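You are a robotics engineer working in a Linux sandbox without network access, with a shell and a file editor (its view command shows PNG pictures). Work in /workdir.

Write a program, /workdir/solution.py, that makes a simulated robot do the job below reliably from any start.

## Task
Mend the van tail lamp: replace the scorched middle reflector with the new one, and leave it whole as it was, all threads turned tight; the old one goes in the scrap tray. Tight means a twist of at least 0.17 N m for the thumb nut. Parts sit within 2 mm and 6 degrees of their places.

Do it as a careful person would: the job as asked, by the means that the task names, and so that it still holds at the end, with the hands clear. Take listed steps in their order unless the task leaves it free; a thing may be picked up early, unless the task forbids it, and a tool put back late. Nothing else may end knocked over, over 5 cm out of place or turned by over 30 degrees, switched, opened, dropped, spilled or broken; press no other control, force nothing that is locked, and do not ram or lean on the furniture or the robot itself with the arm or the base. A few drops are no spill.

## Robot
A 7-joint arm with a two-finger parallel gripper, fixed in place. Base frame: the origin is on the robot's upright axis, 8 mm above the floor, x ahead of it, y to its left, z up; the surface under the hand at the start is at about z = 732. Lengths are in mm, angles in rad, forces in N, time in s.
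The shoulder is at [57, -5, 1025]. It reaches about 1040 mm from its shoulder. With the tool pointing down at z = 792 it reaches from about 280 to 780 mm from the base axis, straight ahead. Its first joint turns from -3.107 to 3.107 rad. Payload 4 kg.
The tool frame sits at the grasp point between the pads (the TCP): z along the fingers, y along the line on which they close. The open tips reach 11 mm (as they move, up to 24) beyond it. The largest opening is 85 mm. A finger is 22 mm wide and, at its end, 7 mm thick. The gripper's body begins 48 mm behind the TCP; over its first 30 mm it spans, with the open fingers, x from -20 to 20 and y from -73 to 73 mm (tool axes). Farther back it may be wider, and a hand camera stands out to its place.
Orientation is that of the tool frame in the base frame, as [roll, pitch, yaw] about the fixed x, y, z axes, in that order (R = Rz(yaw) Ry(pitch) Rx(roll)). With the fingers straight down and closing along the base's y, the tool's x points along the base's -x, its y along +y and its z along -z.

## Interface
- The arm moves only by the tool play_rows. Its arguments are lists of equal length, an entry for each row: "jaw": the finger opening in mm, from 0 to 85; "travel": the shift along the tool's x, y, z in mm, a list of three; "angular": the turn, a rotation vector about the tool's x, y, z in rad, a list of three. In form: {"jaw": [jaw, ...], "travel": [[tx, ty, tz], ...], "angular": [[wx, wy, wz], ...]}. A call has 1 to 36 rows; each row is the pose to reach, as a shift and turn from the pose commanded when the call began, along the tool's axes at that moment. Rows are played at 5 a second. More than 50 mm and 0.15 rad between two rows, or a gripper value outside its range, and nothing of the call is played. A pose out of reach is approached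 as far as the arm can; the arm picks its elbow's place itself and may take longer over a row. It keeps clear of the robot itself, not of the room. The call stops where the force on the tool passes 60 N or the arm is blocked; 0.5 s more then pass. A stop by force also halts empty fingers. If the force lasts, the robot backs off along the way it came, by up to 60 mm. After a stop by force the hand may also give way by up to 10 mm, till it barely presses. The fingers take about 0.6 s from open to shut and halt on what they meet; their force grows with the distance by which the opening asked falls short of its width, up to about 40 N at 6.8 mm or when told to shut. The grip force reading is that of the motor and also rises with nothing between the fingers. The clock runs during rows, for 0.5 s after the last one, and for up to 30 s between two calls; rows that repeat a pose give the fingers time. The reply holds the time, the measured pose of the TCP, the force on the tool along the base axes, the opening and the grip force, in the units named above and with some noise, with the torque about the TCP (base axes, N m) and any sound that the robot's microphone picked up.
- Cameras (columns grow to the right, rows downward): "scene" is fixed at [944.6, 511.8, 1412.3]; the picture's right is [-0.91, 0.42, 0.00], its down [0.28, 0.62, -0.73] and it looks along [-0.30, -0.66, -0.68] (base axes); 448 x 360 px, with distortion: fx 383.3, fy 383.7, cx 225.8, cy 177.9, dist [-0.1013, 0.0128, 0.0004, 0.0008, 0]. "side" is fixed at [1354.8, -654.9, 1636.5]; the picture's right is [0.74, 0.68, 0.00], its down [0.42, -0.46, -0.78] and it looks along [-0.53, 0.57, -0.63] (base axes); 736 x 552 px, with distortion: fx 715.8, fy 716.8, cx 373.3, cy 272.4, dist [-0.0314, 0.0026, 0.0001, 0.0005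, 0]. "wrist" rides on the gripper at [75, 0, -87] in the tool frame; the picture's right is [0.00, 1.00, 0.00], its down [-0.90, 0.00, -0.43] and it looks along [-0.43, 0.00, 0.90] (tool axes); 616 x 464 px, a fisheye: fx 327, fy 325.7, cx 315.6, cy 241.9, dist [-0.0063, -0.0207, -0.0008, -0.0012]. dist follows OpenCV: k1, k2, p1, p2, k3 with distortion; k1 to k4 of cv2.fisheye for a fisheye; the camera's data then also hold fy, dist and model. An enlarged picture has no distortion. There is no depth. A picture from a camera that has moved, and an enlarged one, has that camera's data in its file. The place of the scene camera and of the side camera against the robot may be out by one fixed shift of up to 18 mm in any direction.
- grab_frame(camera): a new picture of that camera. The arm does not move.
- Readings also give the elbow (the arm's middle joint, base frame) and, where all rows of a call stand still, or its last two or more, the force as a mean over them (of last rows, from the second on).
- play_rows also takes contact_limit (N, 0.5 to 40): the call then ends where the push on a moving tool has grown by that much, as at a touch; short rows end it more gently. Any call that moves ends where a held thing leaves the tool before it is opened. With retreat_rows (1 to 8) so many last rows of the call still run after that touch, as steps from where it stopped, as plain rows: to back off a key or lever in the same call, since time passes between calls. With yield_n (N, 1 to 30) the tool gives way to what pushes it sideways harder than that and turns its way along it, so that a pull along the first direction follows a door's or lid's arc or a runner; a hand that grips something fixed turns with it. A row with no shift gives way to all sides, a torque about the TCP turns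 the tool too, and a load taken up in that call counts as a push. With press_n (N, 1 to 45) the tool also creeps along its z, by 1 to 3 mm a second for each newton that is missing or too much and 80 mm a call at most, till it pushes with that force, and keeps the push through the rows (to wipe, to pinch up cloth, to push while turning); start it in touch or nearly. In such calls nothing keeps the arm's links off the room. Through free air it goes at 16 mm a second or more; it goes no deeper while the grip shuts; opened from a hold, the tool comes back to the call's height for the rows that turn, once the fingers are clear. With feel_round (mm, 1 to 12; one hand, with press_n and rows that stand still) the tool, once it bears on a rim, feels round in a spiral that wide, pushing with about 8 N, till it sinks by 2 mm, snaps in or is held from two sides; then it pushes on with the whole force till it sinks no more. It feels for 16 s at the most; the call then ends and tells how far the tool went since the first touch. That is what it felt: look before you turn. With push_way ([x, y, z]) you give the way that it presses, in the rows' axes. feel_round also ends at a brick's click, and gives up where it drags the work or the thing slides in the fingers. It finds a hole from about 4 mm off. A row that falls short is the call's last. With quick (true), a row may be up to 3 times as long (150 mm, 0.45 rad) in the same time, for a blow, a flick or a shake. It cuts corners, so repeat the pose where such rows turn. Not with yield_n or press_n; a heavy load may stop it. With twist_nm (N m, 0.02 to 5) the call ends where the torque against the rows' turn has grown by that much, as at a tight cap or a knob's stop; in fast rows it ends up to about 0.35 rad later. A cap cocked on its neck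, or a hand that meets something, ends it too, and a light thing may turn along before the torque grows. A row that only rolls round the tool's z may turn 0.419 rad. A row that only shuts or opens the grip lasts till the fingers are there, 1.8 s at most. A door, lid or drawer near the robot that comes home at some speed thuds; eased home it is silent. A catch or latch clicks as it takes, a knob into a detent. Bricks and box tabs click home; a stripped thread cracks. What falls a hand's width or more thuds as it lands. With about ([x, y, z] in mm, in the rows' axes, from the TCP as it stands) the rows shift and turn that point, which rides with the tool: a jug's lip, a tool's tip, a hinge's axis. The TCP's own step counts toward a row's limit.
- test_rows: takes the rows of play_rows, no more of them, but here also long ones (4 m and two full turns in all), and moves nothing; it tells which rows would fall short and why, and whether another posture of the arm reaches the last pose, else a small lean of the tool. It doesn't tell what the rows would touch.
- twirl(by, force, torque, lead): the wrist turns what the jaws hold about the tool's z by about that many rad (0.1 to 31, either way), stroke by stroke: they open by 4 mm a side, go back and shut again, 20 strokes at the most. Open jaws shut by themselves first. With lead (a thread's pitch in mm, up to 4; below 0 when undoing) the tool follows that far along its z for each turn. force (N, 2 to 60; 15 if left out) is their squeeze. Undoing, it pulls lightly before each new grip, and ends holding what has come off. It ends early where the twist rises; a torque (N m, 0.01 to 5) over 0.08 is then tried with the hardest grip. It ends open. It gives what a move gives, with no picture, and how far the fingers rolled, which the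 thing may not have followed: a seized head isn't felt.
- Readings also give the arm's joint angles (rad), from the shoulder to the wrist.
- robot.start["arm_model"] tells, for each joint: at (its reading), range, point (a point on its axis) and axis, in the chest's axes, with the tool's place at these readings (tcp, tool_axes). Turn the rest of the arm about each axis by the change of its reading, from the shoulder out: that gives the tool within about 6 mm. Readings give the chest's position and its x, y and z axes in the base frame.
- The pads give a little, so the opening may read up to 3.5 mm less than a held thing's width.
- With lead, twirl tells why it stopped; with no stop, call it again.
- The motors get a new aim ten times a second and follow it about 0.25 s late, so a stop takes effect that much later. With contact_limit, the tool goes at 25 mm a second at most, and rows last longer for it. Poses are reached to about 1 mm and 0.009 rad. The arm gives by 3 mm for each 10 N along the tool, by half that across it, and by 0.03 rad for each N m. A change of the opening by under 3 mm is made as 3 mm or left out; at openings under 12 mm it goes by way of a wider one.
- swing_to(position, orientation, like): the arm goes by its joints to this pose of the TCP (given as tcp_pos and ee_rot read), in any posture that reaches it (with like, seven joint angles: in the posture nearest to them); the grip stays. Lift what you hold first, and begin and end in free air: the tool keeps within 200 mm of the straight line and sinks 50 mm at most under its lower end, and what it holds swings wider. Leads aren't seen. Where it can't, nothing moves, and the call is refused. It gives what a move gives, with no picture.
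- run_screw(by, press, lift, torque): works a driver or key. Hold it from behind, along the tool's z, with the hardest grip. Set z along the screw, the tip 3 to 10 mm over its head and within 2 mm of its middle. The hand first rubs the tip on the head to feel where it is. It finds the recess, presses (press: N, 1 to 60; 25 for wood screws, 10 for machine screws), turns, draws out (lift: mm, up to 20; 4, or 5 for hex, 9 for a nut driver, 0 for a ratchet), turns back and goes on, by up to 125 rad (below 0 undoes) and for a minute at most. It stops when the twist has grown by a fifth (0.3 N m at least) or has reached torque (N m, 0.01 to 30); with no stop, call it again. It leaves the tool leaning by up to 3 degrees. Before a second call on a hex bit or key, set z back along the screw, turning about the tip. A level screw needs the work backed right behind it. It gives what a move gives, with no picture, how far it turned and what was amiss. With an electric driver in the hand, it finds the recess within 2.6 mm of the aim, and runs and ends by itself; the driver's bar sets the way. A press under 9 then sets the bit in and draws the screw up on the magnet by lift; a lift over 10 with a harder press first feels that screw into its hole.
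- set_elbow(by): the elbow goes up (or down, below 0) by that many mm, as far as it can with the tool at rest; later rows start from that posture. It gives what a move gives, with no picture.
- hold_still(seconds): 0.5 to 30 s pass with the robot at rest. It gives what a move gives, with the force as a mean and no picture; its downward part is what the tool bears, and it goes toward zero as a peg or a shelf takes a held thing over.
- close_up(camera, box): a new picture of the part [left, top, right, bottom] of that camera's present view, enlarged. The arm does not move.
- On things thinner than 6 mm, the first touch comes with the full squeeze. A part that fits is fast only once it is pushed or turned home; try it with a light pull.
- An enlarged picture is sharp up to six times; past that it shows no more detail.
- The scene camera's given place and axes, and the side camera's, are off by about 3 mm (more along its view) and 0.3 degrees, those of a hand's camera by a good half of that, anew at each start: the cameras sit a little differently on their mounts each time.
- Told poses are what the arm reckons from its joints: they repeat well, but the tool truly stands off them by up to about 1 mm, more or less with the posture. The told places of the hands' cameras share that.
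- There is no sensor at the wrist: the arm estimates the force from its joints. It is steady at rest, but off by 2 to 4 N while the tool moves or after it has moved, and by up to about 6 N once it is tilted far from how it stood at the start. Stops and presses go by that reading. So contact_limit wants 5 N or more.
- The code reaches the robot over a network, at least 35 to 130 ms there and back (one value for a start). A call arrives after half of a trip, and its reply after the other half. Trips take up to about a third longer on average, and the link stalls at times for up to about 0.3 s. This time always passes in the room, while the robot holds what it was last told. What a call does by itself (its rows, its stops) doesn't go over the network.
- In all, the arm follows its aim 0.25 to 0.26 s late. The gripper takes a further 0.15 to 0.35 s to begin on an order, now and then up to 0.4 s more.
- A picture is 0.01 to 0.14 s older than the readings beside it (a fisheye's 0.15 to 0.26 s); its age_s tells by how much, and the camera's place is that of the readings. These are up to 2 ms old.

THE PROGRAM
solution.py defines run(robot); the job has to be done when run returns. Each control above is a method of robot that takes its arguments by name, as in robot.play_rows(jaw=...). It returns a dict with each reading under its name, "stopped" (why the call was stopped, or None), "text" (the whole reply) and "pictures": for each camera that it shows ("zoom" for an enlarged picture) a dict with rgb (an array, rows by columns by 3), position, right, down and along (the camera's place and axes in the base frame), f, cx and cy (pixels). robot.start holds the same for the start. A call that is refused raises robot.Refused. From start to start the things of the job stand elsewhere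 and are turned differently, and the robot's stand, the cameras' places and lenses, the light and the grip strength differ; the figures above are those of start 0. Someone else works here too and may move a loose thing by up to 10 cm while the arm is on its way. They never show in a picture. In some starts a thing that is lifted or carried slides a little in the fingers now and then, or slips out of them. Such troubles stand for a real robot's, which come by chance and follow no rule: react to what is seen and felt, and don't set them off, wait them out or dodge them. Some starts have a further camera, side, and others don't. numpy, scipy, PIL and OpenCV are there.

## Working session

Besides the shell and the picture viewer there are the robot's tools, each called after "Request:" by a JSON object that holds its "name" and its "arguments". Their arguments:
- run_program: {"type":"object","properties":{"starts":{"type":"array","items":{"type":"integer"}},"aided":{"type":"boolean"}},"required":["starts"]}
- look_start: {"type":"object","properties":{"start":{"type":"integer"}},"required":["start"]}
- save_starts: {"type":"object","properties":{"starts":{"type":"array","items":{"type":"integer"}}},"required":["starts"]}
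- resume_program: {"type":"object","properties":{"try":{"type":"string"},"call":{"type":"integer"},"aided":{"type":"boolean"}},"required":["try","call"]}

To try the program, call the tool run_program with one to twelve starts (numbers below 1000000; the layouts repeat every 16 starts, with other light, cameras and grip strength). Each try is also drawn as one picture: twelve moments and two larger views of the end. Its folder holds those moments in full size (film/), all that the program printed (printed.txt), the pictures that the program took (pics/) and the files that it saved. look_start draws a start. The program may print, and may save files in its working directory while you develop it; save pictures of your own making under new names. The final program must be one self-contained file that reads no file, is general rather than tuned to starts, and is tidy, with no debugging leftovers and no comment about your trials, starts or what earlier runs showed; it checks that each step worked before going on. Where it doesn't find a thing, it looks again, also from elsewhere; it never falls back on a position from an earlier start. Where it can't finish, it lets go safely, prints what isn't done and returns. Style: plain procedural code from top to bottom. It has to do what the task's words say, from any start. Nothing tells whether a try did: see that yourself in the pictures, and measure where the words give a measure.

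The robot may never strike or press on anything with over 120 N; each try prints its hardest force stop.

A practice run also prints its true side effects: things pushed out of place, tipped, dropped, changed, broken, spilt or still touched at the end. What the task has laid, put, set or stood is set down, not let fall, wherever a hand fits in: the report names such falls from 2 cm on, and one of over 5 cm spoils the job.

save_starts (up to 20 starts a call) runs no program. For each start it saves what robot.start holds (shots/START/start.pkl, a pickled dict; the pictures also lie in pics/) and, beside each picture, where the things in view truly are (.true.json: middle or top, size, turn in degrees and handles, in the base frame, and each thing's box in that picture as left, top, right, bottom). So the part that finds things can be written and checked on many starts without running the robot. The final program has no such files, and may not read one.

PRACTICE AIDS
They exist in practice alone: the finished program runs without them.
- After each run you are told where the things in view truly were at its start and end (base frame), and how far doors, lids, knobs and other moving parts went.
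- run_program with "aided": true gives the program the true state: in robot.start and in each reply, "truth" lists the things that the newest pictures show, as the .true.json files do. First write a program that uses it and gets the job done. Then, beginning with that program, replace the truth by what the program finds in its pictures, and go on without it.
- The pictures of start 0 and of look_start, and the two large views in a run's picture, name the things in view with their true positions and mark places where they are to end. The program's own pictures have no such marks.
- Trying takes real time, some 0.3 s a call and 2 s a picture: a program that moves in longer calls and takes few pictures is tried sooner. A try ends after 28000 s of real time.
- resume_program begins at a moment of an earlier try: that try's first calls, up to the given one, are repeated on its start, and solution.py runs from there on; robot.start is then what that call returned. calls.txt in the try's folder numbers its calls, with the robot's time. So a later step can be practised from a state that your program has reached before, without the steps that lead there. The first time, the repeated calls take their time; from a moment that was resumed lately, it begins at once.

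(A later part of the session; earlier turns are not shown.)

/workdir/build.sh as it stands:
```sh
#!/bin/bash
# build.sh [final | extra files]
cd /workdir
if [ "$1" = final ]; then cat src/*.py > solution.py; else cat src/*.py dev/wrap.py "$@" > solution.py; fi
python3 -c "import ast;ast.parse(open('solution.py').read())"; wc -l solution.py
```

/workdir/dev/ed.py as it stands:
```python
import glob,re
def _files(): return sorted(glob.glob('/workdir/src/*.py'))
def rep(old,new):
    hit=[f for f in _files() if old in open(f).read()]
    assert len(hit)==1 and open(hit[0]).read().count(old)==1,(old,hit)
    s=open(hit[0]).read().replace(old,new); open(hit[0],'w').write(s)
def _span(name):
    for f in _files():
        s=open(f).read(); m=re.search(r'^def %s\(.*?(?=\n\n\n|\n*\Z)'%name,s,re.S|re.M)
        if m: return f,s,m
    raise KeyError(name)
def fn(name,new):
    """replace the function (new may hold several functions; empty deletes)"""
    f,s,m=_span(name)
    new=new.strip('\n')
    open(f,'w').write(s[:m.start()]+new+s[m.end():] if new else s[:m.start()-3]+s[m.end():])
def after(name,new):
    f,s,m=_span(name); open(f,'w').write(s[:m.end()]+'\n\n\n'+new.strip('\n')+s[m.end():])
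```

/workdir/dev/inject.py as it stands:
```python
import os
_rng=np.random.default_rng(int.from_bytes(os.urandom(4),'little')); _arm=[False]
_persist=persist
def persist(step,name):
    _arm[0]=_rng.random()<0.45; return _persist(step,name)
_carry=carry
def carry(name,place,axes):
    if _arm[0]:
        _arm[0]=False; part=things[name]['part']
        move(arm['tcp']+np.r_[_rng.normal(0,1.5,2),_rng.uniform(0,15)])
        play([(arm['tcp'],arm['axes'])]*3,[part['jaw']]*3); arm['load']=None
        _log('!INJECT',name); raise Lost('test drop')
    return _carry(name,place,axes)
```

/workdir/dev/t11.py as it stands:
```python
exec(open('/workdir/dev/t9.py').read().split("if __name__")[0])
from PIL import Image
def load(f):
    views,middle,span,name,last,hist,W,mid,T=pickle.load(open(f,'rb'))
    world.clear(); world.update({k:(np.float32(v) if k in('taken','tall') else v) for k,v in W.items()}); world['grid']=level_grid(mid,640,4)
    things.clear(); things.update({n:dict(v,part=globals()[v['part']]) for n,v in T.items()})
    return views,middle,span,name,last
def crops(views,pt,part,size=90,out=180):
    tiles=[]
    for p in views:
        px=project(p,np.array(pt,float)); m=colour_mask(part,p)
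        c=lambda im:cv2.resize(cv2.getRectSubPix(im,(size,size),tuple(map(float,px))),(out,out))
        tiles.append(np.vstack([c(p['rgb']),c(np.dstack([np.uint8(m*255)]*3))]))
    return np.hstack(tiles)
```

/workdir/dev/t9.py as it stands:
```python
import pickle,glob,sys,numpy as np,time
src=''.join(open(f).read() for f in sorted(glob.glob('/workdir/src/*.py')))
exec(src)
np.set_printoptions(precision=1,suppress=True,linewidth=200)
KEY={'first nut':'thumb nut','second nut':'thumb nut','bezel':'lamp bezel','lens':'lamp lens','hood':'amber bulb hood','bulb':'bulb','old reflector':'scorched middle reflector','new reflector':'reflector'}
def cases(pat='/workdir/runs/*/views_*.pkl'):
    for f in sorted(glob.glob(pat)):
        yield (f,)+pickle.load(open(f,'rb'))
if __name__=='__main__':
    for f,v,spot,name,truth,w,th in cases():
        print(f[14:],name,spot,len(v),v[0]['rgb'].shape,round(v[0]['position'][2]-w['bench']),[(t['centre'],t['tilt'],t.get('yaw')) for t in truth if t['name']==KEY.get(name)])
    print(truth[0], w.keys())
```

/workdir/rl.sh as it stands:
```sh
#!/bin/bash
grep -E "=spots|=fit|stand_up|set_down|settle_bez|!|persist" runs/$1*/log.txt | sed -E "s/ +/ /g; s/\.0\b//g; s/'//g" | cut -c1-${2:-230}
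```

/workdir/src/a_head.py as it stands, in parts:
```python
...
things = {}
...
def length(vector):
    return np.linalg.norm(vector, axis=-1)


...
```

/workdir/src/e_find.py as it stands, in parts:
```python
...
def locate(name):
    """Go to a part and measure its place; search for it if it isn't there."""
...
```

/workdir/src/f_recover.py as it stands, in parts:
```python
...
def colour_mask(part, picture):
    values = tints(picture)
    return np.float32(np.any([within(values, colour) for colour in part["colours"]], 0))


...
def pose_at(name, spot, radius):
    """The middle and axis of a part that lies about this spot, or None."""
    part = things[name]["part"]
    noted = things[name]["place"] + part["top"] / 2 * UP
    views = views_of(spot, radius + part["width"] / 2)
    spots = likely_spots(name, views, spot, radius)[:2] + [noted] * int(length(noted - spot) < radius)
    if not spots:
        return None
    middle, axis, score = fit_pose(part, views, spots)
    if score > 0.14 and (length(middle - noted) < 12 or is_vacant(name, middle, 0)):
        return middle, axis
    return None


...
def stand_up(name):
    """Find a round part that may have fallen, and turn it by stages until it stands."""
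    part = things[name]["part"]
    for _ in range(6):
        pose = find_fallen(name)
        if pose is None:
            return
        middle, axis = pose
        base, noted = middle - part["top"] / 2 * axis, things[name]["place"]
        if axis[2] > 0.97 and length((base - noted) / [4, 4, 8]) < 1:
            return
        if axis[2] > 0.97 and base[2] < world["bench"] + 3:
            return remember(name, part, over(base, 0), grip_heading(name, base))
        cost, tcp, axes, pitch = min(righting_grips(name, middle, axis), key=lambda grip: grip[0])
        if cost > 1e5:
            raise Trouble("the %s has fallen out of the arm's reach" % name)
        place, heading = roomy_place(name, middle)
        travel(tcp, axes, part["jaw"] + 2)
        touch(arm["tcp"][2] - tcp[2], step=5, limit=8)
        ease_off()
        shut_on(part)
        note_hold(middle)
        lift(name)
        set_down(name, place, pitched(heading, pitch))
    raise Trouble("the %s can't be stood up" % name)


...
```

Request:
{"name": "run_program", "arguments": {"starts": [1,2,4,7], "aided": true}}

```text
start 1: the program ran to its end; ended at 1205 s after 595 calls; force stops 0; side effects: none; picture: runs/031_start1/film.png
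truly, at the start (base frame, mm): reflector middle [745.0, 143.0, 744.0], turned 178.0 degrees; amber bulb hood middle [706.0, -36.0, 781.0], turned 88.0 degrees; lamp lens middle [704.0, -96.0, 783.0], turned 88.0 degrees; lamp lens middle [706.0, -36.0, 783.0], turned 88.0 degrees; lamp lens middle [708.0, 24.0, 783.0], turned 88.0 degrees; lamp bezel middle [706.0, -36.0, 774.0], turned 88.0 degrees; thumb nut middle [701.0, -158.0, 785.0], turned 88.0 degrees; thumb nut middle [711.0, 86.0, 785.0], turned 88.0 degrees; scorched middle reflector middle [706.0, -36.0, 766.0], turned 88.0 degrees; lamp scrap top [646.0, -304.0, 738.0], turned 88.0 degrees; parts box middle [298.0, -501.0, 784.0], turned 88.0 degrees; leaflet middle [403.0, -22.0, 867.0], turned 76.0 degrees; scrap tray middle [646.0, -304.0, 749.0], turned 88.0 degrees
truly, at the end (base frame, mm): reflector middle [706.0, -36.0, 766.0], turned 64.0 degrees; amber bulb hood middle [706.0, -36.0, 781.0], turned 41.0 degrees; lamp lens middle [704.0, -96.0, 783.0], turned 88.0 degrees; lamp lens middle [707.0, -36.0, 783.0], turned 88.0 degrees; lamp lens middle [708.0, 24.0, 783.0], turned 88.0 degrees; lamp bezel middle [706.0, -35.0, 774.0], turned 88.0 degrees; thumb nut middle [701.0, -158.0, 785.0], turned 131.0 degrees; thumb nut middle [711.0, 86.0, 785.0], turned 107.0 degrees; scorched middle reflector middle [637.0, -299.0, 748.0], turned 178.0 degrees; lamp scrap top [646.0, -304.0, 738.0], turned 88.0 degrees; bulb holder middle [656.0, 216.0, 742.0], turned 88.0 degrees; leaflet middle [403.0, -22.0, 867.0], turned 76.0 degrees; scrap tray middle [646.0, -304.0, 749.0], turned 88.0 degrees
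The hood has to be taken again: test drop.
The new reflector has to be taken again: test drop.
The hood has to be taken again: test drop.
The lamp is whole again, with its new reflector; the old one is in the scrap tray.

start 2: the program ran to its end; ended at 958 s after 456 calls; force stops 0; side effects: van nut1 on the floor; picture: runs/031_start2/film.png
truly, at the start (base frame, mm): reflector middle [758.0, 216.0, 744.0], turned 169.0 degrees; amber bulb hood middle [724.0, -27.0, 780.0], turned 96.0 degrees; lamp lens middle [730.0, -86.0, 782.0], turned 96.0 degrees; lamp lens middle [724.0, -27.0, 782.0], turned 96.0 degrees; lamp lens middle [717.0, 33.0, 782.0], turned 96.0 degrees; lamp bezel middle [724.0, -27.0, 773.0], turned 96.0 degrees; thumb nut middle [736.0, -148.0, 785.0], turned 96.0 degrees; thumb nut middle [711.0, 95.0, 785.0], turned 96.0 degrees; scorched middle reflector middle [724.0, -27.0, 766.0], turned 96.0 degrees; lamp scrap top [702.0, -300.0, 738.0], turned 96.0 degrees; spray can middle [281.0, 460.0, 834.0], turned 96.0 degrees; bulb holder middle [638.0, 216.0, 742.0], turned 96.0 degrees
truly, at the end (base frame, mm): reflector middle [758.0, 216.0, 744.0], turned 169.0 degrees; amber bulb hood middle [724.0, -27.0, 780.0], turned 96.0 degrees; lamp lens middle [730.0, -86.0, 782.0], turned 96.0 degrees; lamp lens middle [724.0, -27.0, 782.0], turned 96.0 degrees; lamp lens middle [717.0, 33.0, 782.0], turned 96.0 degrees; lamp bezel middle [724.0, -27.0, 773.0], turned 96.0 degrees; thumb nut middle [595.0, -141.0, 741.0], turned -30.0 degrees; thumb nut middle [1069.0, 1774.0, 6.0], turned 51.0 degrees; scorched middle reflector middle [724.0, -27.0, 766.0], turned 96.0 degrees; lamp scrap top [703.0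, -316.0, 738.0], turned 88.0 degrees; bulb holder middle [638.0, 216.0, 742.0], turned 96.0 degrees; leaflet middle [396.0, -78.0, 866.0], turned 92.0 degrees; scrap tray middle [703.0, -316.0, 749.0], turned 88.0 degrees
The second nut has to be taken again: test drop.
The first nut has to be taken again: test drop.
The first nut has to be taken again: the fingers are 5 mm apart.
The first nut has to be taken again: the fingers are 5 mm apart.
The first nut has to be taken again: the fingers are 5 mm apart.
The first nut has to be taken again: the fingers are 5 mm apart.
The first nut has to be taken again: the fingers are 5 mm apart.
The first nut has to be taken again: the fingers are 5 mm apart.
Stopped, as the first nut can't be handled.
Not done: take nut off (first nut), take bezel off (bezel), take off (lens), take off (hood), take bulb out (bulb), scrap (old reflector), put on (new reflector), put bulb in (bulb), put on (hood), put on (lens), put on (bezel), put nut on (first nut), put nut on (second nut)

start 4: the program ran to its end; ended at 1121 s after 542 calls; force stops 0; side effects: none; picture: runs/031_start4/film.png
truly, at the start (base frame, mm): reflector middle [875.0, -23.0, 754.0], turned 85.0 degrees; amber bulb hood middle [743.0, -38.0, 791.0], turned 84.0 degrees; lamp lens middle [737.0, -98.0, 793.0], turned 84.0 degrees; lamp lens middle [743.0, -38.0, 793.0], turned 84.0 degrees; lamp lens middle [748.0, 21.0, 793.0], turned 84.0 degrees; lamp bezel middle [742.0, -39.0, 784.0], turned 84.0 degrees; thumb nut middle [731.0, -160.0, 795.0], turned 84.0 degrees; thumb nut middle [754.0, 83.0, 795.0], turned 84.0 degrees; scorched middle reflector middle [743.0, -38.0, 776.0], turned 84.0 degrees; lamp scrap top [667.0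, -302.0, 748.0], turned 84.0 degrees; spray can middle [406.0, 527.0, 844.0], turned 84.0 degrees; leaflet middle [427.0, -33.0, 877.0], turned 79.0 degrees; bulb holder middle [707.0, 216.0, 752.0], turned 84.0 degrees
truly, at the end (base frame, mm): reflector middle [875.0, -23.0, 754.0], turned 85.0 degrees; amber bulb hood middle [743.0, -38.0, 791.0], turned 84.0 degrees; lamp lens middle [737.0, -98.0, 793.0], turned 84.0 degrees; lamp lens middle [743.0, -38.0, 793.0], turned 84.0 degrees; lamp lens middle [748.0, 21.0, 793.0], turned 84.0 degrees; lamp bezel middle [742.0, -39.0, 784.0], turned 84.0 degrees; thumb nut middle [1101.0, -165.0, 756.0], turned 19.0 degrees; thumb nut middle [662.0, 97.0, 751.0], turned -26.0 degrees; scorched middle reflector middle [743.0, -38.0, 776.0], turned 84.0 degrees; lamp scrap top [667.0, -302.0, 748.0], turned 84.0 degrees; scrap tray middle [667.0, -302.0, 759.0], turned 84.0 degrees; leaflet middle [427.0, -33.0, 877.0], turned 79.0 degrees; bulb holder middle [707.0, 216.0, 752.0], turned 84.0 degrees
The first nut has to be taken again: test drop.
The first nut has to be taken again: the fingers are 6 mm apart.
The first nut has to be taken again: the fingers are 6 mm apart.
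The first nut has to be taken again: the fingers are 6 mm apart.
The first nut has to be taken again: the fingers are 6 mm apart.
The first nut has to be taken again: the fingers are 6 mm apart.
The first nut has to be taken again: the fingers are 6 mm apart.
Stopped, as the first nut can't be handled.
Not done: take nut off (first nut), take bezel off (bezel), take off (lens), take off (hood), take bulb out (bulb), scrap (old reflector), put on (new reflector), put bulb in (bulb), put on (hood), put on (lens), put on (bezel), put nut on (first nut), put nut on (second nut)

start 7: the program ran to its end; ended at 854 s after 428 calls; force stops 0; side effects: van nut1 on the floor; picture: runs/031_start7/film.png
truly, at the start (base frame, mm): reflector middle [879.0, 71.0, 759.0], turned -83.0 degrees; amber bulb hood middle [708.0, -155.0, 795.0], turned 85.0 degrees; lamp lens middle [703.0, -215.0, 797.0], turned 85.0 degrees; lamp lens middle [708.0, -155.0, 797.0], turned 85.0 degrees; lamp lens middle [714.0, -95.0, 797.0], turned 85.0 degrees; lamp bezel middle [708.0, -155.0, 788.0], turned 85.0 degrees; thumb nut middle [697.0, -276.0, 800.0], turned 85.0 degrees; thumb nut middle [720.0, -34.0, 800.0], turned 85.0 degrees; scorched middle reflector middle [708.0, -155.0, 781.0], turned 85.0 degrees; lamp scrap top [633.0, -419.0, 753.0], turned 85.0 degrees; parts box middle [275.0, -596.0, 799.0], turned 85.0 degrees; leaflet middle [355.0, -20.0, 882.0], turned 83.0 degrees; scrap tray middle [633.0, -419.0, 764.0], turned 85.0 degrees
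truly, at the end (base frame, mm): reflector middle [879.0, 71.0, 759.0], turned -83.0 degrees; amber bulb hood middle [708.0, -155.0, 795.0], turned 85.0 degrees; lamp lens middle [703.0, -215.0, 797.0], turned 85.0 degrees; lamp lens middle [708.0, -155.0, 797.0], turned 85.0 degrees; lamp lens middle [714.0, -95.0, 797.0], turned 85.0 degrees; lamp bezel middle [708.0, -155.0, 788.0], turned 85.0 degrees; thumb nut middle [697.0, -276.0, 800.0], turned 85.0 degrees; thumb nut middle [1712.0, -612.0, 21.0], turned 154.0 degrees; scorched middle reflector middle [708.0, -155.0, 781.0], turned 85.0 degrees; lamp scrap top [633.0, -419.0, 753.0], turned 85.0 degrees; bulb holder middle [672.0, 100.0, 757.0], turned 85.0 degrees; leaflet middle [355.0, -20.0, 882.0], turned 83.0 degrees; scrap tray middle [633.0, -419.0, 764.0], turned 85.0 degrees
The second nut has to be taken again: test drop.
The second nut has to be taken again: the fingers are 5 mm apart.
The second nut has to be taken again: the fingers are 5 mm apart.
The second nut has to be taken again: the fingers are 5 mm apart.
The second nut has to be taken again: the fingers are 5 mm apart.
The second nut has to be taken again: the fingers are 5 mm apart.
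The second nut has to be taken again: the fingers are 5 mm apart.
Stopped, as the second nut can't be handled.
Not done: take nut off (second nut), take nut off (first nut), take bezel off (bezel), take off (lens), take off (hood), take bulb out (bulb), scrap (old reflector), put on (new reflector), put bulb in (bulb), put on (hood), put on (lens), put on (bezel), put nut on (first nut), put nut on (second nut)
```

```bash
cd /workdir; ./rl.sh 031_start1/ 200 2>/dev/null | grep -v persist | head -20; echo; grep -E "=spots|=fit|stand_up|set_down|!|TRUTH scrap tray" runs/031_start2/log.txt | sed -E "s/ +/ /g; s/\.0\b//g; s/'//g" | cut -c1-200 | head -32; echo;  ./rl.sh 031_start4 200 | head -14
```

```text
 4 10 TRUTH scrap tray (702 -300 9) yaw 96.00 tilt 0
 77 191 TRUTH scrap tray (703 -316 15.1) yaw 88.00 tilt 0
 77 191 !INJECT second nut
 78 192 >stand_up second nut
 87 210 =spots [] [((725 -221 12.1), 90), ((711 95 51.1), 0)]
 87 210 =fit (731.8 -156.5 34.3) tilt 69.39 score 0.03
 102 238 =spots [(724 -218.3 6) (712 97.7 72) (724 129.7 24)] [((725 -221 12.1), 90), ((711 95 51.1), 0)]
 113 259 =spots [(724 -218.3 12) (700 -234.3 78) (748 -206.3 78) (716 -194.3 78)] [((725 -221 12.1), 90), ((711 95 51.1), 0)]
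 113 259 =fit (725.4 -221.3 11.8) tilt 90.68 score 0.34
 117 272 >set_down second nut (596 -138.3 0) h-1.823/0.467
 132 304 =spots [(600 -138.3 12) (628 -126.3 78) (580 -154.3 78) (616 -166.3 78)] [((601 -140 11.1), 90), ((711 95 51.1), 0)]
 132 304 =fit (601.2 -140.3 10.3) tilt 90.81 score 0.30
 136 318 >set_down second nut (596 -138.3 0) h-1.823/0.910
 152 353 =spots [(596 -142.3 6) (612 -170.3 78) (572 -158.3 78) (584 -106.3 78)] [((595 -141 7.1), 0), ((711 95 51.1), 0)]
 152 353 =fit (595.7 -140.9 5.8) tilt 2.29 score 0.41
 191 465 !INJECT first nut
 192 466 >stand_up first nut
 201 484 =spots [] [((595 -141 7.1), 0)]
 201 484 =fit (713.4 104 36.2) tilt 79.54 score 0.03
 216 512 =spots [(604 -146.3 30)] [((595 -141 7.1), 0)]
 227 533 =spots [(600 -142.3 30) (628 -122.3 78) (580 -162.3 78) (612 -170.3 78)] [((595 -141 7.1), 0)]
 227 533 =fit (595.7 -140.3 5.9) tilt 1.17 score 0.44
 235 551 >stand_up first nut
 245 564 =spots [] [((595 -141 7.1), 0)]
 245 564 =fit (708.7 99.8 39.3) tilt 145.54 score 0.03
 260 592 =spots [(604 -146.3 30)] [((595 -141 7.1), 0)]
 271 614 =spots [(596 -142.3 30) (628 -126.3 78) (616 -170.3 78) (580 -162.3 78)] [((595 -141 7.1), 0)]
 271 614 =fit (595.8 -140.4 6.3) tilt 1.59 score 0.44
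 279 633 >stand_up first nut
 289 646 =spots [] [((595 -141 7.1), 0)]
 289 646 =fit (718 101.9 34.2) tilt 70.12 score 0.03
 304 674 =spots [(604 -146.3 30)] [((595 -141 7.1), 0)]

 36 69 >persist take_nut_off second nut
 83 196 >persist take_nut_off first nut
 123 307 !INJECT first nut
 124 308 >stand_up first nut
 133 327 =spots [] [((1101 -165 11), 90), ((662 97 6), 0)]
 133 327 =fit (727.3 -171.1 31) tilt 78.59 score 0.03
 148 354 =spots [(1098.6 -166.5 18) (1042.6 -106.5 78) (1054.6 -178.5 54) (666.6 101.5 30)] [((1101 -165 11), 90), ((662 97 6), 0)]
 159 375 =spots [] [((1101 -165 11), 90), ((662 97 6), 0)]
 168 393 =spots [(1018.6 -130.5 54)] [((1101 -165 11), 90), ((662 97 6), 0)]
 168 393 =fit (1019.6 -138.4 54.3) tilt 48.06 score 0.05
 177 413 =spots [] [((1101 -165 11), 90), ((662 97 6), 0)]
 186 431 =spots [(662.6 97.5 30) (690.6 77.5 78) (642.6 121.5 78) (682.6 125.5 78)] [((1101 -165 11), 90), ((662 97 6), 0)]
 186 431 =fit (662.2 97.2 5.6) tilt 2.16 score 0.43
 194 450 >stand_up first nut
```

```bash
cd /workdir && ./rl.sh 031_start1 200 | grep -v persist | head -20; python3 - <<'EOF'
exec(open('dev/ed.py').read())
rep('''        if pose is None:
            return
''','''        if pose is None:
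            locate(name)
            return
''')
s=open('dev/inject.py').read().replace("_rng.random()<0.45","step is not take_nut_off and _rng.random()<{'bulb':1,'bezel':1,'hood':0.3}.get(name,0.5)")
open('dev/inject.py','w').write(s)
EOF
./build.sh dev/inject.py
```

```text
 181 389 !INJECT hood
 182 390 >stand_up hood
 191 403 =spots [(706.3 -36.4 72)] [((706 -36 46.2), 0)]
 191 403 =fit (706.4 -36.1 46) tilt 0.32 score 0.45
 273 525 !INJECT new reflector
 274 526 >stand_up new reflector
 284 543 =spots [(753.4 174.4 12) (713.4 110.4 48)] [((753 187 9.2), 0)]
 284 543 =fit (753.3 186 9.3) tilt 1.52 score 0.28
 370 663 !INJECT hood
 371 664 >stand_up hood
 381 677 =spots [(618.6 -103.7 18)] [((623 -103 12.2), 90)]
 381 677 =fit (622.6 -103.3 11.2) tilt 91.84 score 0.42
 385 691 >set_down hood (562.3 267.9 0) h-1.081/0.032
 401 726 =spots [(566.3 267.9 12)] [((564 269 12.2), 90)]
 401 726 =fit (564.8 268.4 12.1) tilt 90.49 score 0.42
 405 738 >set_down hood (562.3 267.9 0) h-1.081/0.910
 421 772 =spots [(562.3 267.9 18) (558.3 235.9 78) (530.3 279.9 78)] [((563 269 13.2), 0)]
 421 772 =fit (562.9 268.7 12.5) tilt 0.87 score 0.58
1727 solution.py
```

Request:
{"name": "run_program", "arguments": {"starts": [2,4,7], "aided": true}}

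```text
start 2: the program ran to its end; ended at 1410 s after 675 calls; force stops 0; side effects: none; picture: runs/032_start2/film.png
truly, at the start (base frame, mm): reflector middle [758.0, 216.0, 744.0], turned 169.0 degrees; amber bulb hood middle [724.0, -27.0, 780.0], turned 96.0 degrees; lamp lens middle [730.0, -86.0, 782.0], turned 96.0 degrees; lamp lens middle [724.0, -27.0, 782.0], turned 96.0 degrees; lamp lens middle [717.0, 33.0, 782.0], turned 96.0 degrees; lamp bezel middle [724.0, -27.0, 773.0], turned 96.0 degrees; thumb nut middle [736.0, -148.0, 785.0], turned 96.0 degrees; thumb nut middle [711.0, 95.0, 785.0], turned 96.0 degrees; scorched middle reflector middle [724.0, -27.0, 766.0], turned 96.0 degrees; lamp scrap top [702.0, -300.0, 738.0], turned 96.0 degrees; spray can middle [281.0, 460.0, 834.0], turned 96.0 degrees; bulb holder middle [638.0, 216.0, 742.0], turned 96.0 degrees
truly, at the end (base frame, mm): reflector middle [724.0, -27.0, 766.0], turned 67.0 degrees; amber bulb hood middle [723.0, -27.0, 780.0], turned 96.0 degrees; lamp lens middle [730.0, -86.0, 782.0], turned 95.0 degrees; lamp lens middle [724.0, -26.0, 782.0], turned 97.0 degrees; lamp lens middle [717.0, 33.0, 782.0], turned 96.0 degrees; lamp bezel middle [724.0, -27.0, 773.0], turned 96.0 degrees; thumb nut middle [736.0, -148.0, 785.0], turned 114.0 degrees; thumb nut middle [711.0, 95.0, 785.0], turned 130.0 degrees; scorched middle reflector middle [694.0, -296.0, 748.0], turned -174.0 degrees; lamp scrap top [702.0, -300.0, 738.0], turned 96.0 degrees; scrap tray middle [702.0, -300.0, 749.0], turned 96.0 degrees; leaflet middle [396.0, -78.0, 866.0], turned 92.0 degrees; bulb holder middle [638.0, 215.0, 742.0], turned 96.0 degrees
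The bezel has to be taken again: test drop.
The lens has to be taken again: test drop.
The bulb has to be taken again: test drop.
The bulb has to be taken again: test drop.
The lens has to be taken again: test drop.
The bezel has to be taken again: test drop.
The lamp is whole again, with its new reflector; the old one is in the scrap tray.

start 4: the program ran to its end; ended at 389 s after 177 calls; force stops 0; side effects: none; picture: runs/032_start4/film.png
truly, at the start (base frame, mm): reflector middle [875.0, -23.0, 754.0], turned 85.0 degrees; amber bulb hood middle [743.0, -38.0, 791.0], turned 84.0 degrees; lamp lens middle [737.0, -98.0, 793.0], turned 84.0 degrees; lamp lens middle [743.0, -38.0, 793.0], turned 84.0 degrees; lamp lens middle [748.0, 21.0, 793.0], turned 84.0 degrees; lamp bezel middle [742.0, -39.0, 784.0], turned 84.0 degrees; thumb nut middle [731.0, -160.0, 795.0], turned 84.0 degrees; thumb nut middle [754.0, 83.0, 795.0], turned 84.0 degrees; scorched middle reflector middle [743.0, -38.0, 776.0], turned 84.0 degrees; lamp scrap top [667.0, -302.0, 748.0], turned 84.0 degrees; spray can middle [406.0, 527.0, 844.0], turned 84.0 degrees; leaflet middle [427.0, -33.0, 877.0], turned 79.0 degrees; bulb holder middle [707.0, 216.0, 752.0], turned 84.0 degrees
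truly, at the end (base frame, mm): reflector middle [875.0, -23.0, 754.0], turned 85.0 degrees; amber bulb hood middle [743.0, -39.0, 791.0], turned 85.0 degrees; lamp lens middle [738.0, -98.0, 793.0], turned 87.0 degrees; lamp lens middle [743.0, -39.0, 793.0], turned 83.0 degrees; lamp lens middle [750.0, 21.0, 793.0], turned 85.0 degrees; lamp bezel middle [728.0, -37.0, 800.0], turned 83.0 degrees; thumb nut middle [638.0, -142.0, 751.0], turned -13.0 degrees; thumb nut middle [662.0, 98.0, 751.0], turned -27.0 degrees; scorched middle reflector middle [743.0, -39.0, 776.0], turned 83.0 degrees; lamp scrap top [667.0, -302.0, 748.0], turned 84.0 degrees; bulb holder middle [707.0, 216.0, 752.0], turned 84.0 degrees; leaflet middle [427.0, -33.0, 877.0], turned 79.0 degrees
The bezel has to be taken again: test drop.
Stopped, as the bezel is not in sight.
Not done: take bezel off (bezel), take off (lens), take off (hood), take bulb out (bulb), scrap (old reflector), put on (new reflector), put bulb in (bulb), put on (hood), put on (lens), put on (bezel), put nut on (first nut), put nut on (second nut)

start 7: the program ran to its end; ended at 1230 s after 612 calls; force stops 0; side effects: none; picture: runs/032_start7/film.png
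truly, at the start (base frame, mm): reflector middle [879.0, 71.0, 759.0], turned -83.0 degrees; amber bulb hood middle [708.0, -155.0, 795.0], turned 85.0 degrees; lamp lens middle [703.0, -215.0, 797.0], turned 85.0 degrees; lamp lens middle [708.0, -155.0, 797.0], turned 85.0 degrees; lamp lens middle [714.0, -95.0, 797.0], turned 85.0 degrees; lamp bezel middle [708.0, -155.0, 788.0], turned 85.0 degrees; thumb nut middle [697.0, -276.0, 800.0], turned 85.0 degrees; thumb nut middle [720.0, -34.0, 800.0], turned 85.0 degrees; scorched middle reflector middle [708.0, -155.0, 781.0], turned 85.0 degrees; lamp scrap top [633.0, -419.0, 753.0], turned 85.0 degrees; parts box middle [275.0, -596.0, 799.0], turned 85.0 degrees; leaflet middle [355.0, -20.0, 882.0], turned 83.0 degrees; scrap tray middle [633.0, -419.0, 764.0], turned 85.0 degrees
truly, at the end (base frame, mm): reflector middle [709.0, -155.0, 781.0], turned 176.0 degrees; amber bulb hood middle [748.0, 61.0, 762.0], turned 168.0 degrees; lamp lens middle [702.0, -215.0, 797.0], turned 84.0 degrees; lamp lens middle [585.0, 35.0, 765.0], turned 69.0 degrees; lamp lens middle [713.0, -95.0, 797.0], turned 83.0 degrees; lamp bezel middle [557.0, -156.0, 753.0], turned 85.0 degrees; bulb middle [632.0, 98.0, 757.0], turned 23.0 degrees; thumb nut middle [604.0, -267.0, 756.0], turned 3.0 degrees; thumb nut middle [628.0, -35.0, 756.0], turned -100.0 degrees; scorched middle reflector middle [627.0, -413.0, 763.0], turned -40.0 degrees; lamp scrap top [633.0, -419.0, 753.0], turned 85.0 degrees; bulb holder middle [669.0, 96.0, 757.0], turned 86.0 degrees; leaflet middle [355.0, -20.0, 882.0], turned 83.0 degrees; spray can middle [370.0, 410.0, 849.0], turned 85.0 degrees
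The bezel has to be taken again: test drop.
The bulb has to be taken again: test drop.
The old reflector has to be taken again: test drop.
The bulb has to be taken again: test drop.
The bulb has to be taken again: the fingers are 0 mm apart.
The bulb has to be taken again: the fingers are 0 mm apart.
The bulb has to be taken again: the fingers are 0 mm apart.
The bulb has to be taken again: the fingers are 0 mm apart.
The bulb has to be taken again: it slipped out of the fingers.
The bulb has to be taken again: the fingers are 0 mm apart.
Stopped, as the bulb can't be handled.
Not done: put bulb in (bulb), put on (hood), put on (lens), put on (bezel), put nut on (first nut), put nut on (second nut)
```

```bash
cd /workdir && ./rl.sh 032_start2 150 | grep -v -E "persist|stand_up" | head -30; echo; grep -A22 "INJECT bezel" runs/032_start4/log.txt | sed -E "s/ +/ /g; s/\.0+\b//g; s/'//g" | cut -c1-150; echo;  ./rl.sh 032_start7 150 | grep -v -E "persist|stand_up" | head -32
```

```text
 141 343 !INJECT bezel
 142 344 >settle_bezel bezel
 184 409 !INJECT lens
 194 423 =spots [(724.2 -26.3 78)] [((730 -86 48), 0), ((723 -27 48), 0), ((717 33 48), 0)]
 194 423 =fit (723.7 -26.7 49) tilt 0.34 score 0.28
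 257 520 !INJECT bulb
 267 536 =spots [(724.9 -26.8 54) (692.9 -26.8 78)] [((723 -27 41), 0)]
 267 536 =fit (723.9 -26.3 39.7) tilt 0.45 score 0.22
 372 689 !INJECT bulb
 383 706 =spots [(630.2 175.1 30)] [((633 177 24), 90)]
 383 706 =fit (633.3 177.8 24.1) tilt 89.85 score 0.24
 387 719 >set_down bulb (524.1 245.7 0) h-1.084/0.327
 402 751 =spots [(528.1 241.7 6) (556.1 233.7 78) (524.1 213.7 72) (536.1 277.7 78)] [((525 246 8), 90)]
 402 751 =fit (525.3 246 8.5) tilt 87.91 score 0.26
 406 769 >set_down bulb (524.1 245.7 0) h-1.084/0.874
 421 804 =spots [(524.1 245.7 18) (520.1 217.7 78)] [((524 245 15), 0)]
 421 804 =fit (524.3 245.4 13.6) tilt 2.12 score 0.39
 480 888 !INJECT lens
 491 904 =spots [(596.4 -218.1 24)] [((730 -86 48), 0), ((597 -218 16), 0), ((717 33 48), 0)]
 491 904 =fit (597.1 -218.1 17.3) tilt 0.27 score 0.34
 518 948 !INJECT bezel
 519 949 >settle_bezel bezel

 145 342 !INJECT bezel
 145 342 >free_hand
 146 343 . play 2 (742.6 -35.4 120.6) e (-0.3 -0.5 0.5) h-1.671/0.003 F [0.30 1.20 -2.50] Mz 0.07 w 74.90 g 0.10 j7 1.29 
 146 343 >settle_bezel bezel
 146 343 >travel (742.7 -38.4 0) h-1.668/0
 146 343 =best_stopover None 
 147 344 . play 1 (742.9 -38.2 108.3) e (0.2 0.2 0.3) h-1.671/0.006 F [-0.10 -0.30 -0.30] Mz 0.14 w 85.10 g 0.10 j7 1.28 
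 148 346 . play 5 conta=8 (742.2 -38.9 83.1) e (-0.5 -0.5 -0.2) h-1.671/0.007 F [-1.20 0.90 1.30] Mz 0.09 w 85.10 g 0 j7 1.27 
 149 348 . play 1 (743 -38.7 88.7) e (0.3 -0.3 5.4) h-1.671/0.009 F [-1.02 0.21 4.42] Mz 0.03 w 11.20 g 40.70 j7 1.27 
 149 348 TRUTH lamp bezel (726 -38 54.9) yaw 84 tilt 47
 150 350 . play 1 (743 -38.7 88.8) e (0.3 -0.3 5.5) h-1.671/0.006 F [0 0.45 -0.91] Mz 0.02 w 85.10 g 0 j7 1.27 
 151 351 . play 3 conta=8 (742.4 -38.2 68.7) e (-0.3 0.2 -0.6) h-1.671/0.004 F [1.10 -0.40 0.70] Mz 0.10 w 85.10 g 0.10 j7 1.26 
 152 354 . play 1 (742.6 -38.3 69.4) e (-0.1 0.1 0.1) h-1.671/0.006 F [0.39 -0.52 0.38] Mz 0.06 w 46 g 37.90 j7 1.26 
 153 355 . play 1 (742.6 -38.3 69.4) e (-0.1 0.1 0.1) h-1.671/0.006 F [0.38 -0.53 0.33] Mz 0.06 w 84.70 g 0 j7 1.26 
 154 356 . play 3 conta=8 (741.9 -38.2 54.9) e (-0.8 0.2 -0.4) h-1.671/0.007 F [-0.50 0.30 -0.10] Mz 0.17 w 84.70 g 0.10 j7 1.25 
 155 358 . play 1 (743.3 -38.1 63.1) e (0.6 0.3 7.8) h-1.667/0.003 F [-2.21 1.11 7.20] Mz 0.06 w 46.40 g 41.20 j7 1.27 
 156 360 . play 1 (743.1 -38.1 63.1) e (0.4 0.3 7.8) h-1.665/0.003 F [-0.39 1.01 -0.88] Mz 0.06 w 85.10 g 0.10 j7 1.27 
 156 360 >locate bezel
 157 361 . play 4 (742.9 -38.5 108.3) e (0.2 -0.1 0.3) h-1.665/0.003 F [-0.13 0.12 -0.11] Mz 0.08 w 74.50 g 0.10 j7 1.30 
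 158 361 =match_rings [(747.2 17.5 35) 0.19] err lamp lens [-2.8 -3.5]
 158 361 =match_rings [(747.4 17.4 35) 0.14] err lamp lens [-2.6 -3.6]
 159 361 =match_rings [(738.1 -102.5 35) 0.10] err lamp lens [ 0.1 -4.5]
 159 361 =match_rings [(737.9 -102.7 35) 0.11] err lamp lens [-0.1 -4.7]

 147 352 !INJECT bezel
 148 353 >settle_bezel bezel
 237 485 !INJECT bulb
 247 501 =spots [(704.5 -155.4 54) (676.5 -147.4 78)] [((707 -153 42.2), 85)]
 247 501 =fit (706.9 -153.4 42.5) tilt 77.63 score 0.14
 251 519 >set_down bulb (604 189 0) h-1.236/0.695
 266 555 =spots [(604 189 18)] [((605 188 15.2), 0)]
 266 555 =fit (604.1 188 13.7) tilt 2.19 score 0.41
 302 611 !INJECT old reflector
 312 625 =spots [(720 -167 54)] [((723 -171 42.2), 0)]
 312 625 =fit (723.1 -171.2 41.6) tilt 0.44 score 0.43
 316 643 >set_down old reflector (668 221 0) h-1.222/0.334
 331 679 =spots [(668 221 6)] [((669 221 10.2), 0)]
 331 679 =fit (668.6 220.9 9.6) tilt 0.47 score 0.43
 407 800 !INJECT bulb
 418 817 =spots [(639 86.6 66) (695 90.6 78)] [((601 67 8.2), 90)]
 418 817 =fit (645.5 85.7 75.4) tilt 32.76 score 0.05
 433 845 =spots [(528 -487 6) (792 -43 6) (604 65 12) (368 -403 6)] [((601 67 8.2), 90)]
 444 867 =spots [(520 -487 6) (532 -463 78) (504 -495 66)] [((601 67 8.2), 90)]
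 444 867 =fit (519.3 -495.1 0.4) tilt 84.97 score 0.03
 453 888 =spots [(788 -39 6) (768 -67 66) (804 -19 78) (768 -19 72)] [((601 67 8.2), 90)]
 453 888 =fit (785.2 -40 14) tilt 23.69 score 0.06
 462 909 =spots [(604 65 6) (620 89 78) (628 49 78) (580 89 78)] [((601 67 8.2), 90)]
 462 909 =fit (600.6 66.6 8.5) tilt 88.49 score 0.21
 476 940 =spots [(601.5 69 6) (621.5 85 78)] [((601 67 8.2), 90)]
 476 940 =fit (600.6 66.8 9) tilt 88.92 score 0.18
 490 971 =spots [(601.4 69 6) (621.4 89 78)] [((601 67 8.2), 90)]
 490 971 =fit (600.6 66.7 9) tilt 88.25 score 0.17
 504 1002 =spots [(589.4 41 48) (629.4 89 18)] [((632 96 8.2), 90)]
 504 1002 =fit (585.2 42.4 34.9) tilt 35.02 score 0.07
 519 1030 =spots [(524 -483 6) (792 -47 6) (632 93 6) (696 -271 48)] [((632 96 8.2), 90)]
 530 1051 =spots [(520 -487 6) (528 -459 78) (548 -491 72) (500 -495 66)] [((632 96 8.2), 90)]
```

```bash
cd /workdir && awk '$1>=462 && $1<=468 || $1>=490 && $1<=496' runs/032_start7/log.txt | sed -E "s/ +/ /g; s/\.0+\b//g; s/'//g" | grep -v stopover | cut -c1-170; python3 - <<'EOF'
exec(open('/workdir/dev/t11.py').read())
rows=[]
for k in (247,462):
    v,m,s,n,l=load('/workdir/runs/032_start7/look_%d.pkl'%k)
    rows.append(np.hstack([cv2.resize(x,(160,160)) for p in v for x in (p['rgb'],np.dstack([np.uint8(255*colour_mask(things[n]['part'],p))]*3))]))
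v,m,s,n,l=load('/workdir/runs/032_start7/look_433.pkl')
f=sorted(glob.glob('/workdir/runs/032_start4/pics/*wrist*.png')+glob.glob('/workdir/runs/032_start4/pics/*wrist*.jpg'))[-8]
rows.append(np.hstack([cv2.resize(v[2]['rgb'],(640,480)),cv2.resize(np.array(Image.open(f).convert('RGB')),(640,480))]))
Image.fromarray(np.vstack(rows)).save('/tmp/m1.png')
EOF
```

```text
 462 909 =spots [(604 65 6) (620 89 78) (628 49 78) (580 89 78)] [((601 67 8.2), 90)]
 462 909 =fit (600.6 66.6 8.5) tilt 88.49 score 0.21
 462 909 <pose_at [(600.6 66.6 8.5) (0.4 -0.9 0)]
 462 909 <find_fallen [(600.6 66.6 8.5) (0.4 -0.9 0)]
 462 909 >roomy_place bulb (600.6 66.6 8.5)
 462 909 <roomy_place [(596 189 0) 5.05]
 462 909 >travel (605.5 57 27.5) h2.033/0.660 28
 463 919 . play 29 (605.5 57.2 107.9) e (0 0.2 -0.1) h2.035/0.655 F [-0.30 2 0.90] Mz -0.03 w 27.60 g 0.10 j7 -0.72 
 464 923 . play 17 conta=8 (605.2 57 56) e (-0.3 -0 28.5) h2.037/0.656 F [-0.20 0.50 2.50] Mz -0.04 w 28 g 0.10 j7 -0.67 STOP stopped in row 14: the force on the tool cha
 465 924 . play 1 (605.3 56.9 56) e (-0.2 -0.1 -0) h2.036/0.656 F [-0.71 0.84 1.02] Mz -0.03 w 0 g 36.20 j7 -0.67 
 465 924 !stand_up Lost(the fingers are 0 mm apart)
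 465 924 >free_hand
 466 925 . play 2 (605.3 56.9 75.8) e (-0.2 -0.1 -0.2) h2.037/0.655 F [0.40 0.60 0.30] Mz -0.11 w 0 g 36 j7 -0.68 
 466 925 >stand_up bulb
 466 925 >find_fallen bulb
 466 925 >pose_at bulb (605.5 57 15) 32
 466 925 >travel (604 57 108) h1.046/0
 467 926 . play 2 (605.4 57.1 108.3) e (-0.1 0.1 0.3) h2.036/0.655 F [-0.50 0.60 -0.40] Mz -0.17 w 0 g 36.10 j7 -0.72 
 468 929 . play 12 (603.9 56.7 108.9) e (-0.1 -0.3 0.9) h1.042/0.004 F [0.50 0.10 0.30] Mz 0 w 84.80 g 0 j7 -1.80 
 490 971 =spots [(601.4 69 6) (621.4 89 78)] [((601 67 8.2), 90)]
 490 971 =fit (600.6 66.7 9) tilt 88.25 score 0.17
 490 971 <pose_at [(600.6 66.7 9) (0.4 -0.9 0)]
 490 971 <find_fallen [(600.6 66.7 9) (0.4 -0.9 0)]
 490 971 >roomy_place bulb (600.6 66.7 9)
 490 971 <roomy_place [(596 189 0) 5.05]
 490 971 >travel (605.4 57.1 27.9) h2.031/0.660 28
 491 981 . play 29 (605.5 56.7 107.7) e (0.1 -0.4 -0.3) h2.032/0.660 F [-0.10 0.70 1.10] Mz -0.08 w 28 g 0 j7 -0.78 
 492 984 . play 16 conta=8 (605.5 57.4 54.7) e (0.1 0.4 26.8) h2.034/0.660 F [-0.30 -0.20 1.80] Mz 0.04 w 28 g 0.50 j7 -0.73 STOP stopped in row 14: the force on the tool
 493 986 . play 1 (605.2 56.8 53.7) e (-0.2 -0.2 -1) h2.034/0.660 F [-0.78 0.27 1.15] Mz -0.08 w 0 g 35.50 j7 -0.73 
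 493 986 TRUTH lamp lens (585 35 16.2) yaw 69 tilt 0
 493 986 TRUTH lamp lens (713 -95 48.2) yaw 83 tilt 0
 493 986 TRUTH bulb (633 97 8.2) yaw 40 tilt 90
 493 986 !stand_up Lost(the fingers are 0 mm apart)
 493 986 >free_hand
 494 986 . play 2 (605.4 56.9 74.6) e (-0 -0.1 -0.1) h2.034/0.658 F [-0.60 0.90 -0.20] Mz -0.18 w 0 g 35.10 j7 -0.75 
 494 986 >stand_up bulb
 494 986 >find_fallen bulb
 494 986 >pose_at bulb (605.4 57 15) 32
 494 986 >travel (604 57 108) h1.046/0
 495 988 . play 2 (605.4 57 107.2) e (-0 0 -0.8) h2.034/0.658 F [0 0.40 -0.20] Mz -0.11 w 0 g 34.90 j7 -0.78 
 496 990 . play 12 (603.9 56.9 108.3) e (-0.1 -0.1 0.3) h1.046/0.006 F [0.30 0.50 -0.40] Mz 0.01 w 84.80 g 0 j7 -1.89 
```

View /tmp/m1.png

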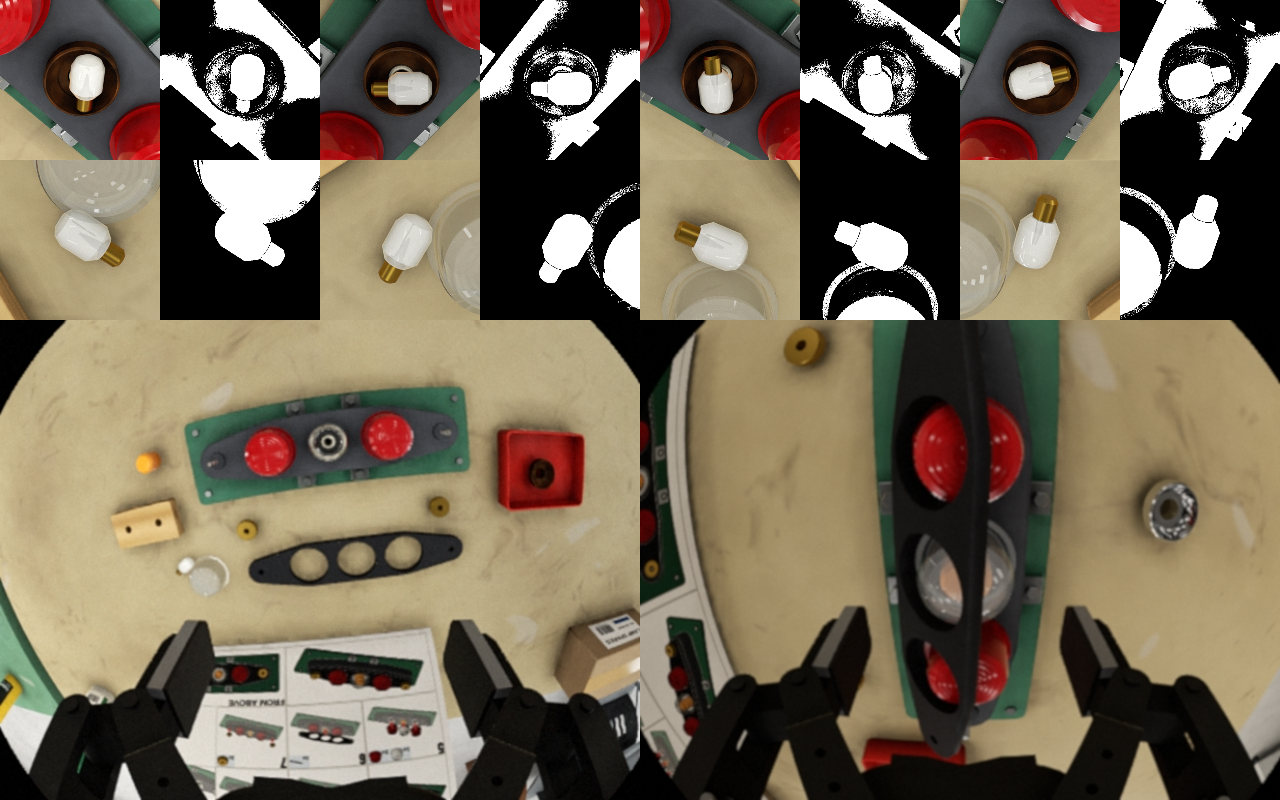

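```bash
cd /workdir && python3 - <<'EOF'
exec(open('dev/ed.py').read())
rep('if score > 0.14 and (length(middle - noted)','if score > 0.12 and (length(middle - noted)')
EOF
./build.sh
```

```text
1714 solution.py
```

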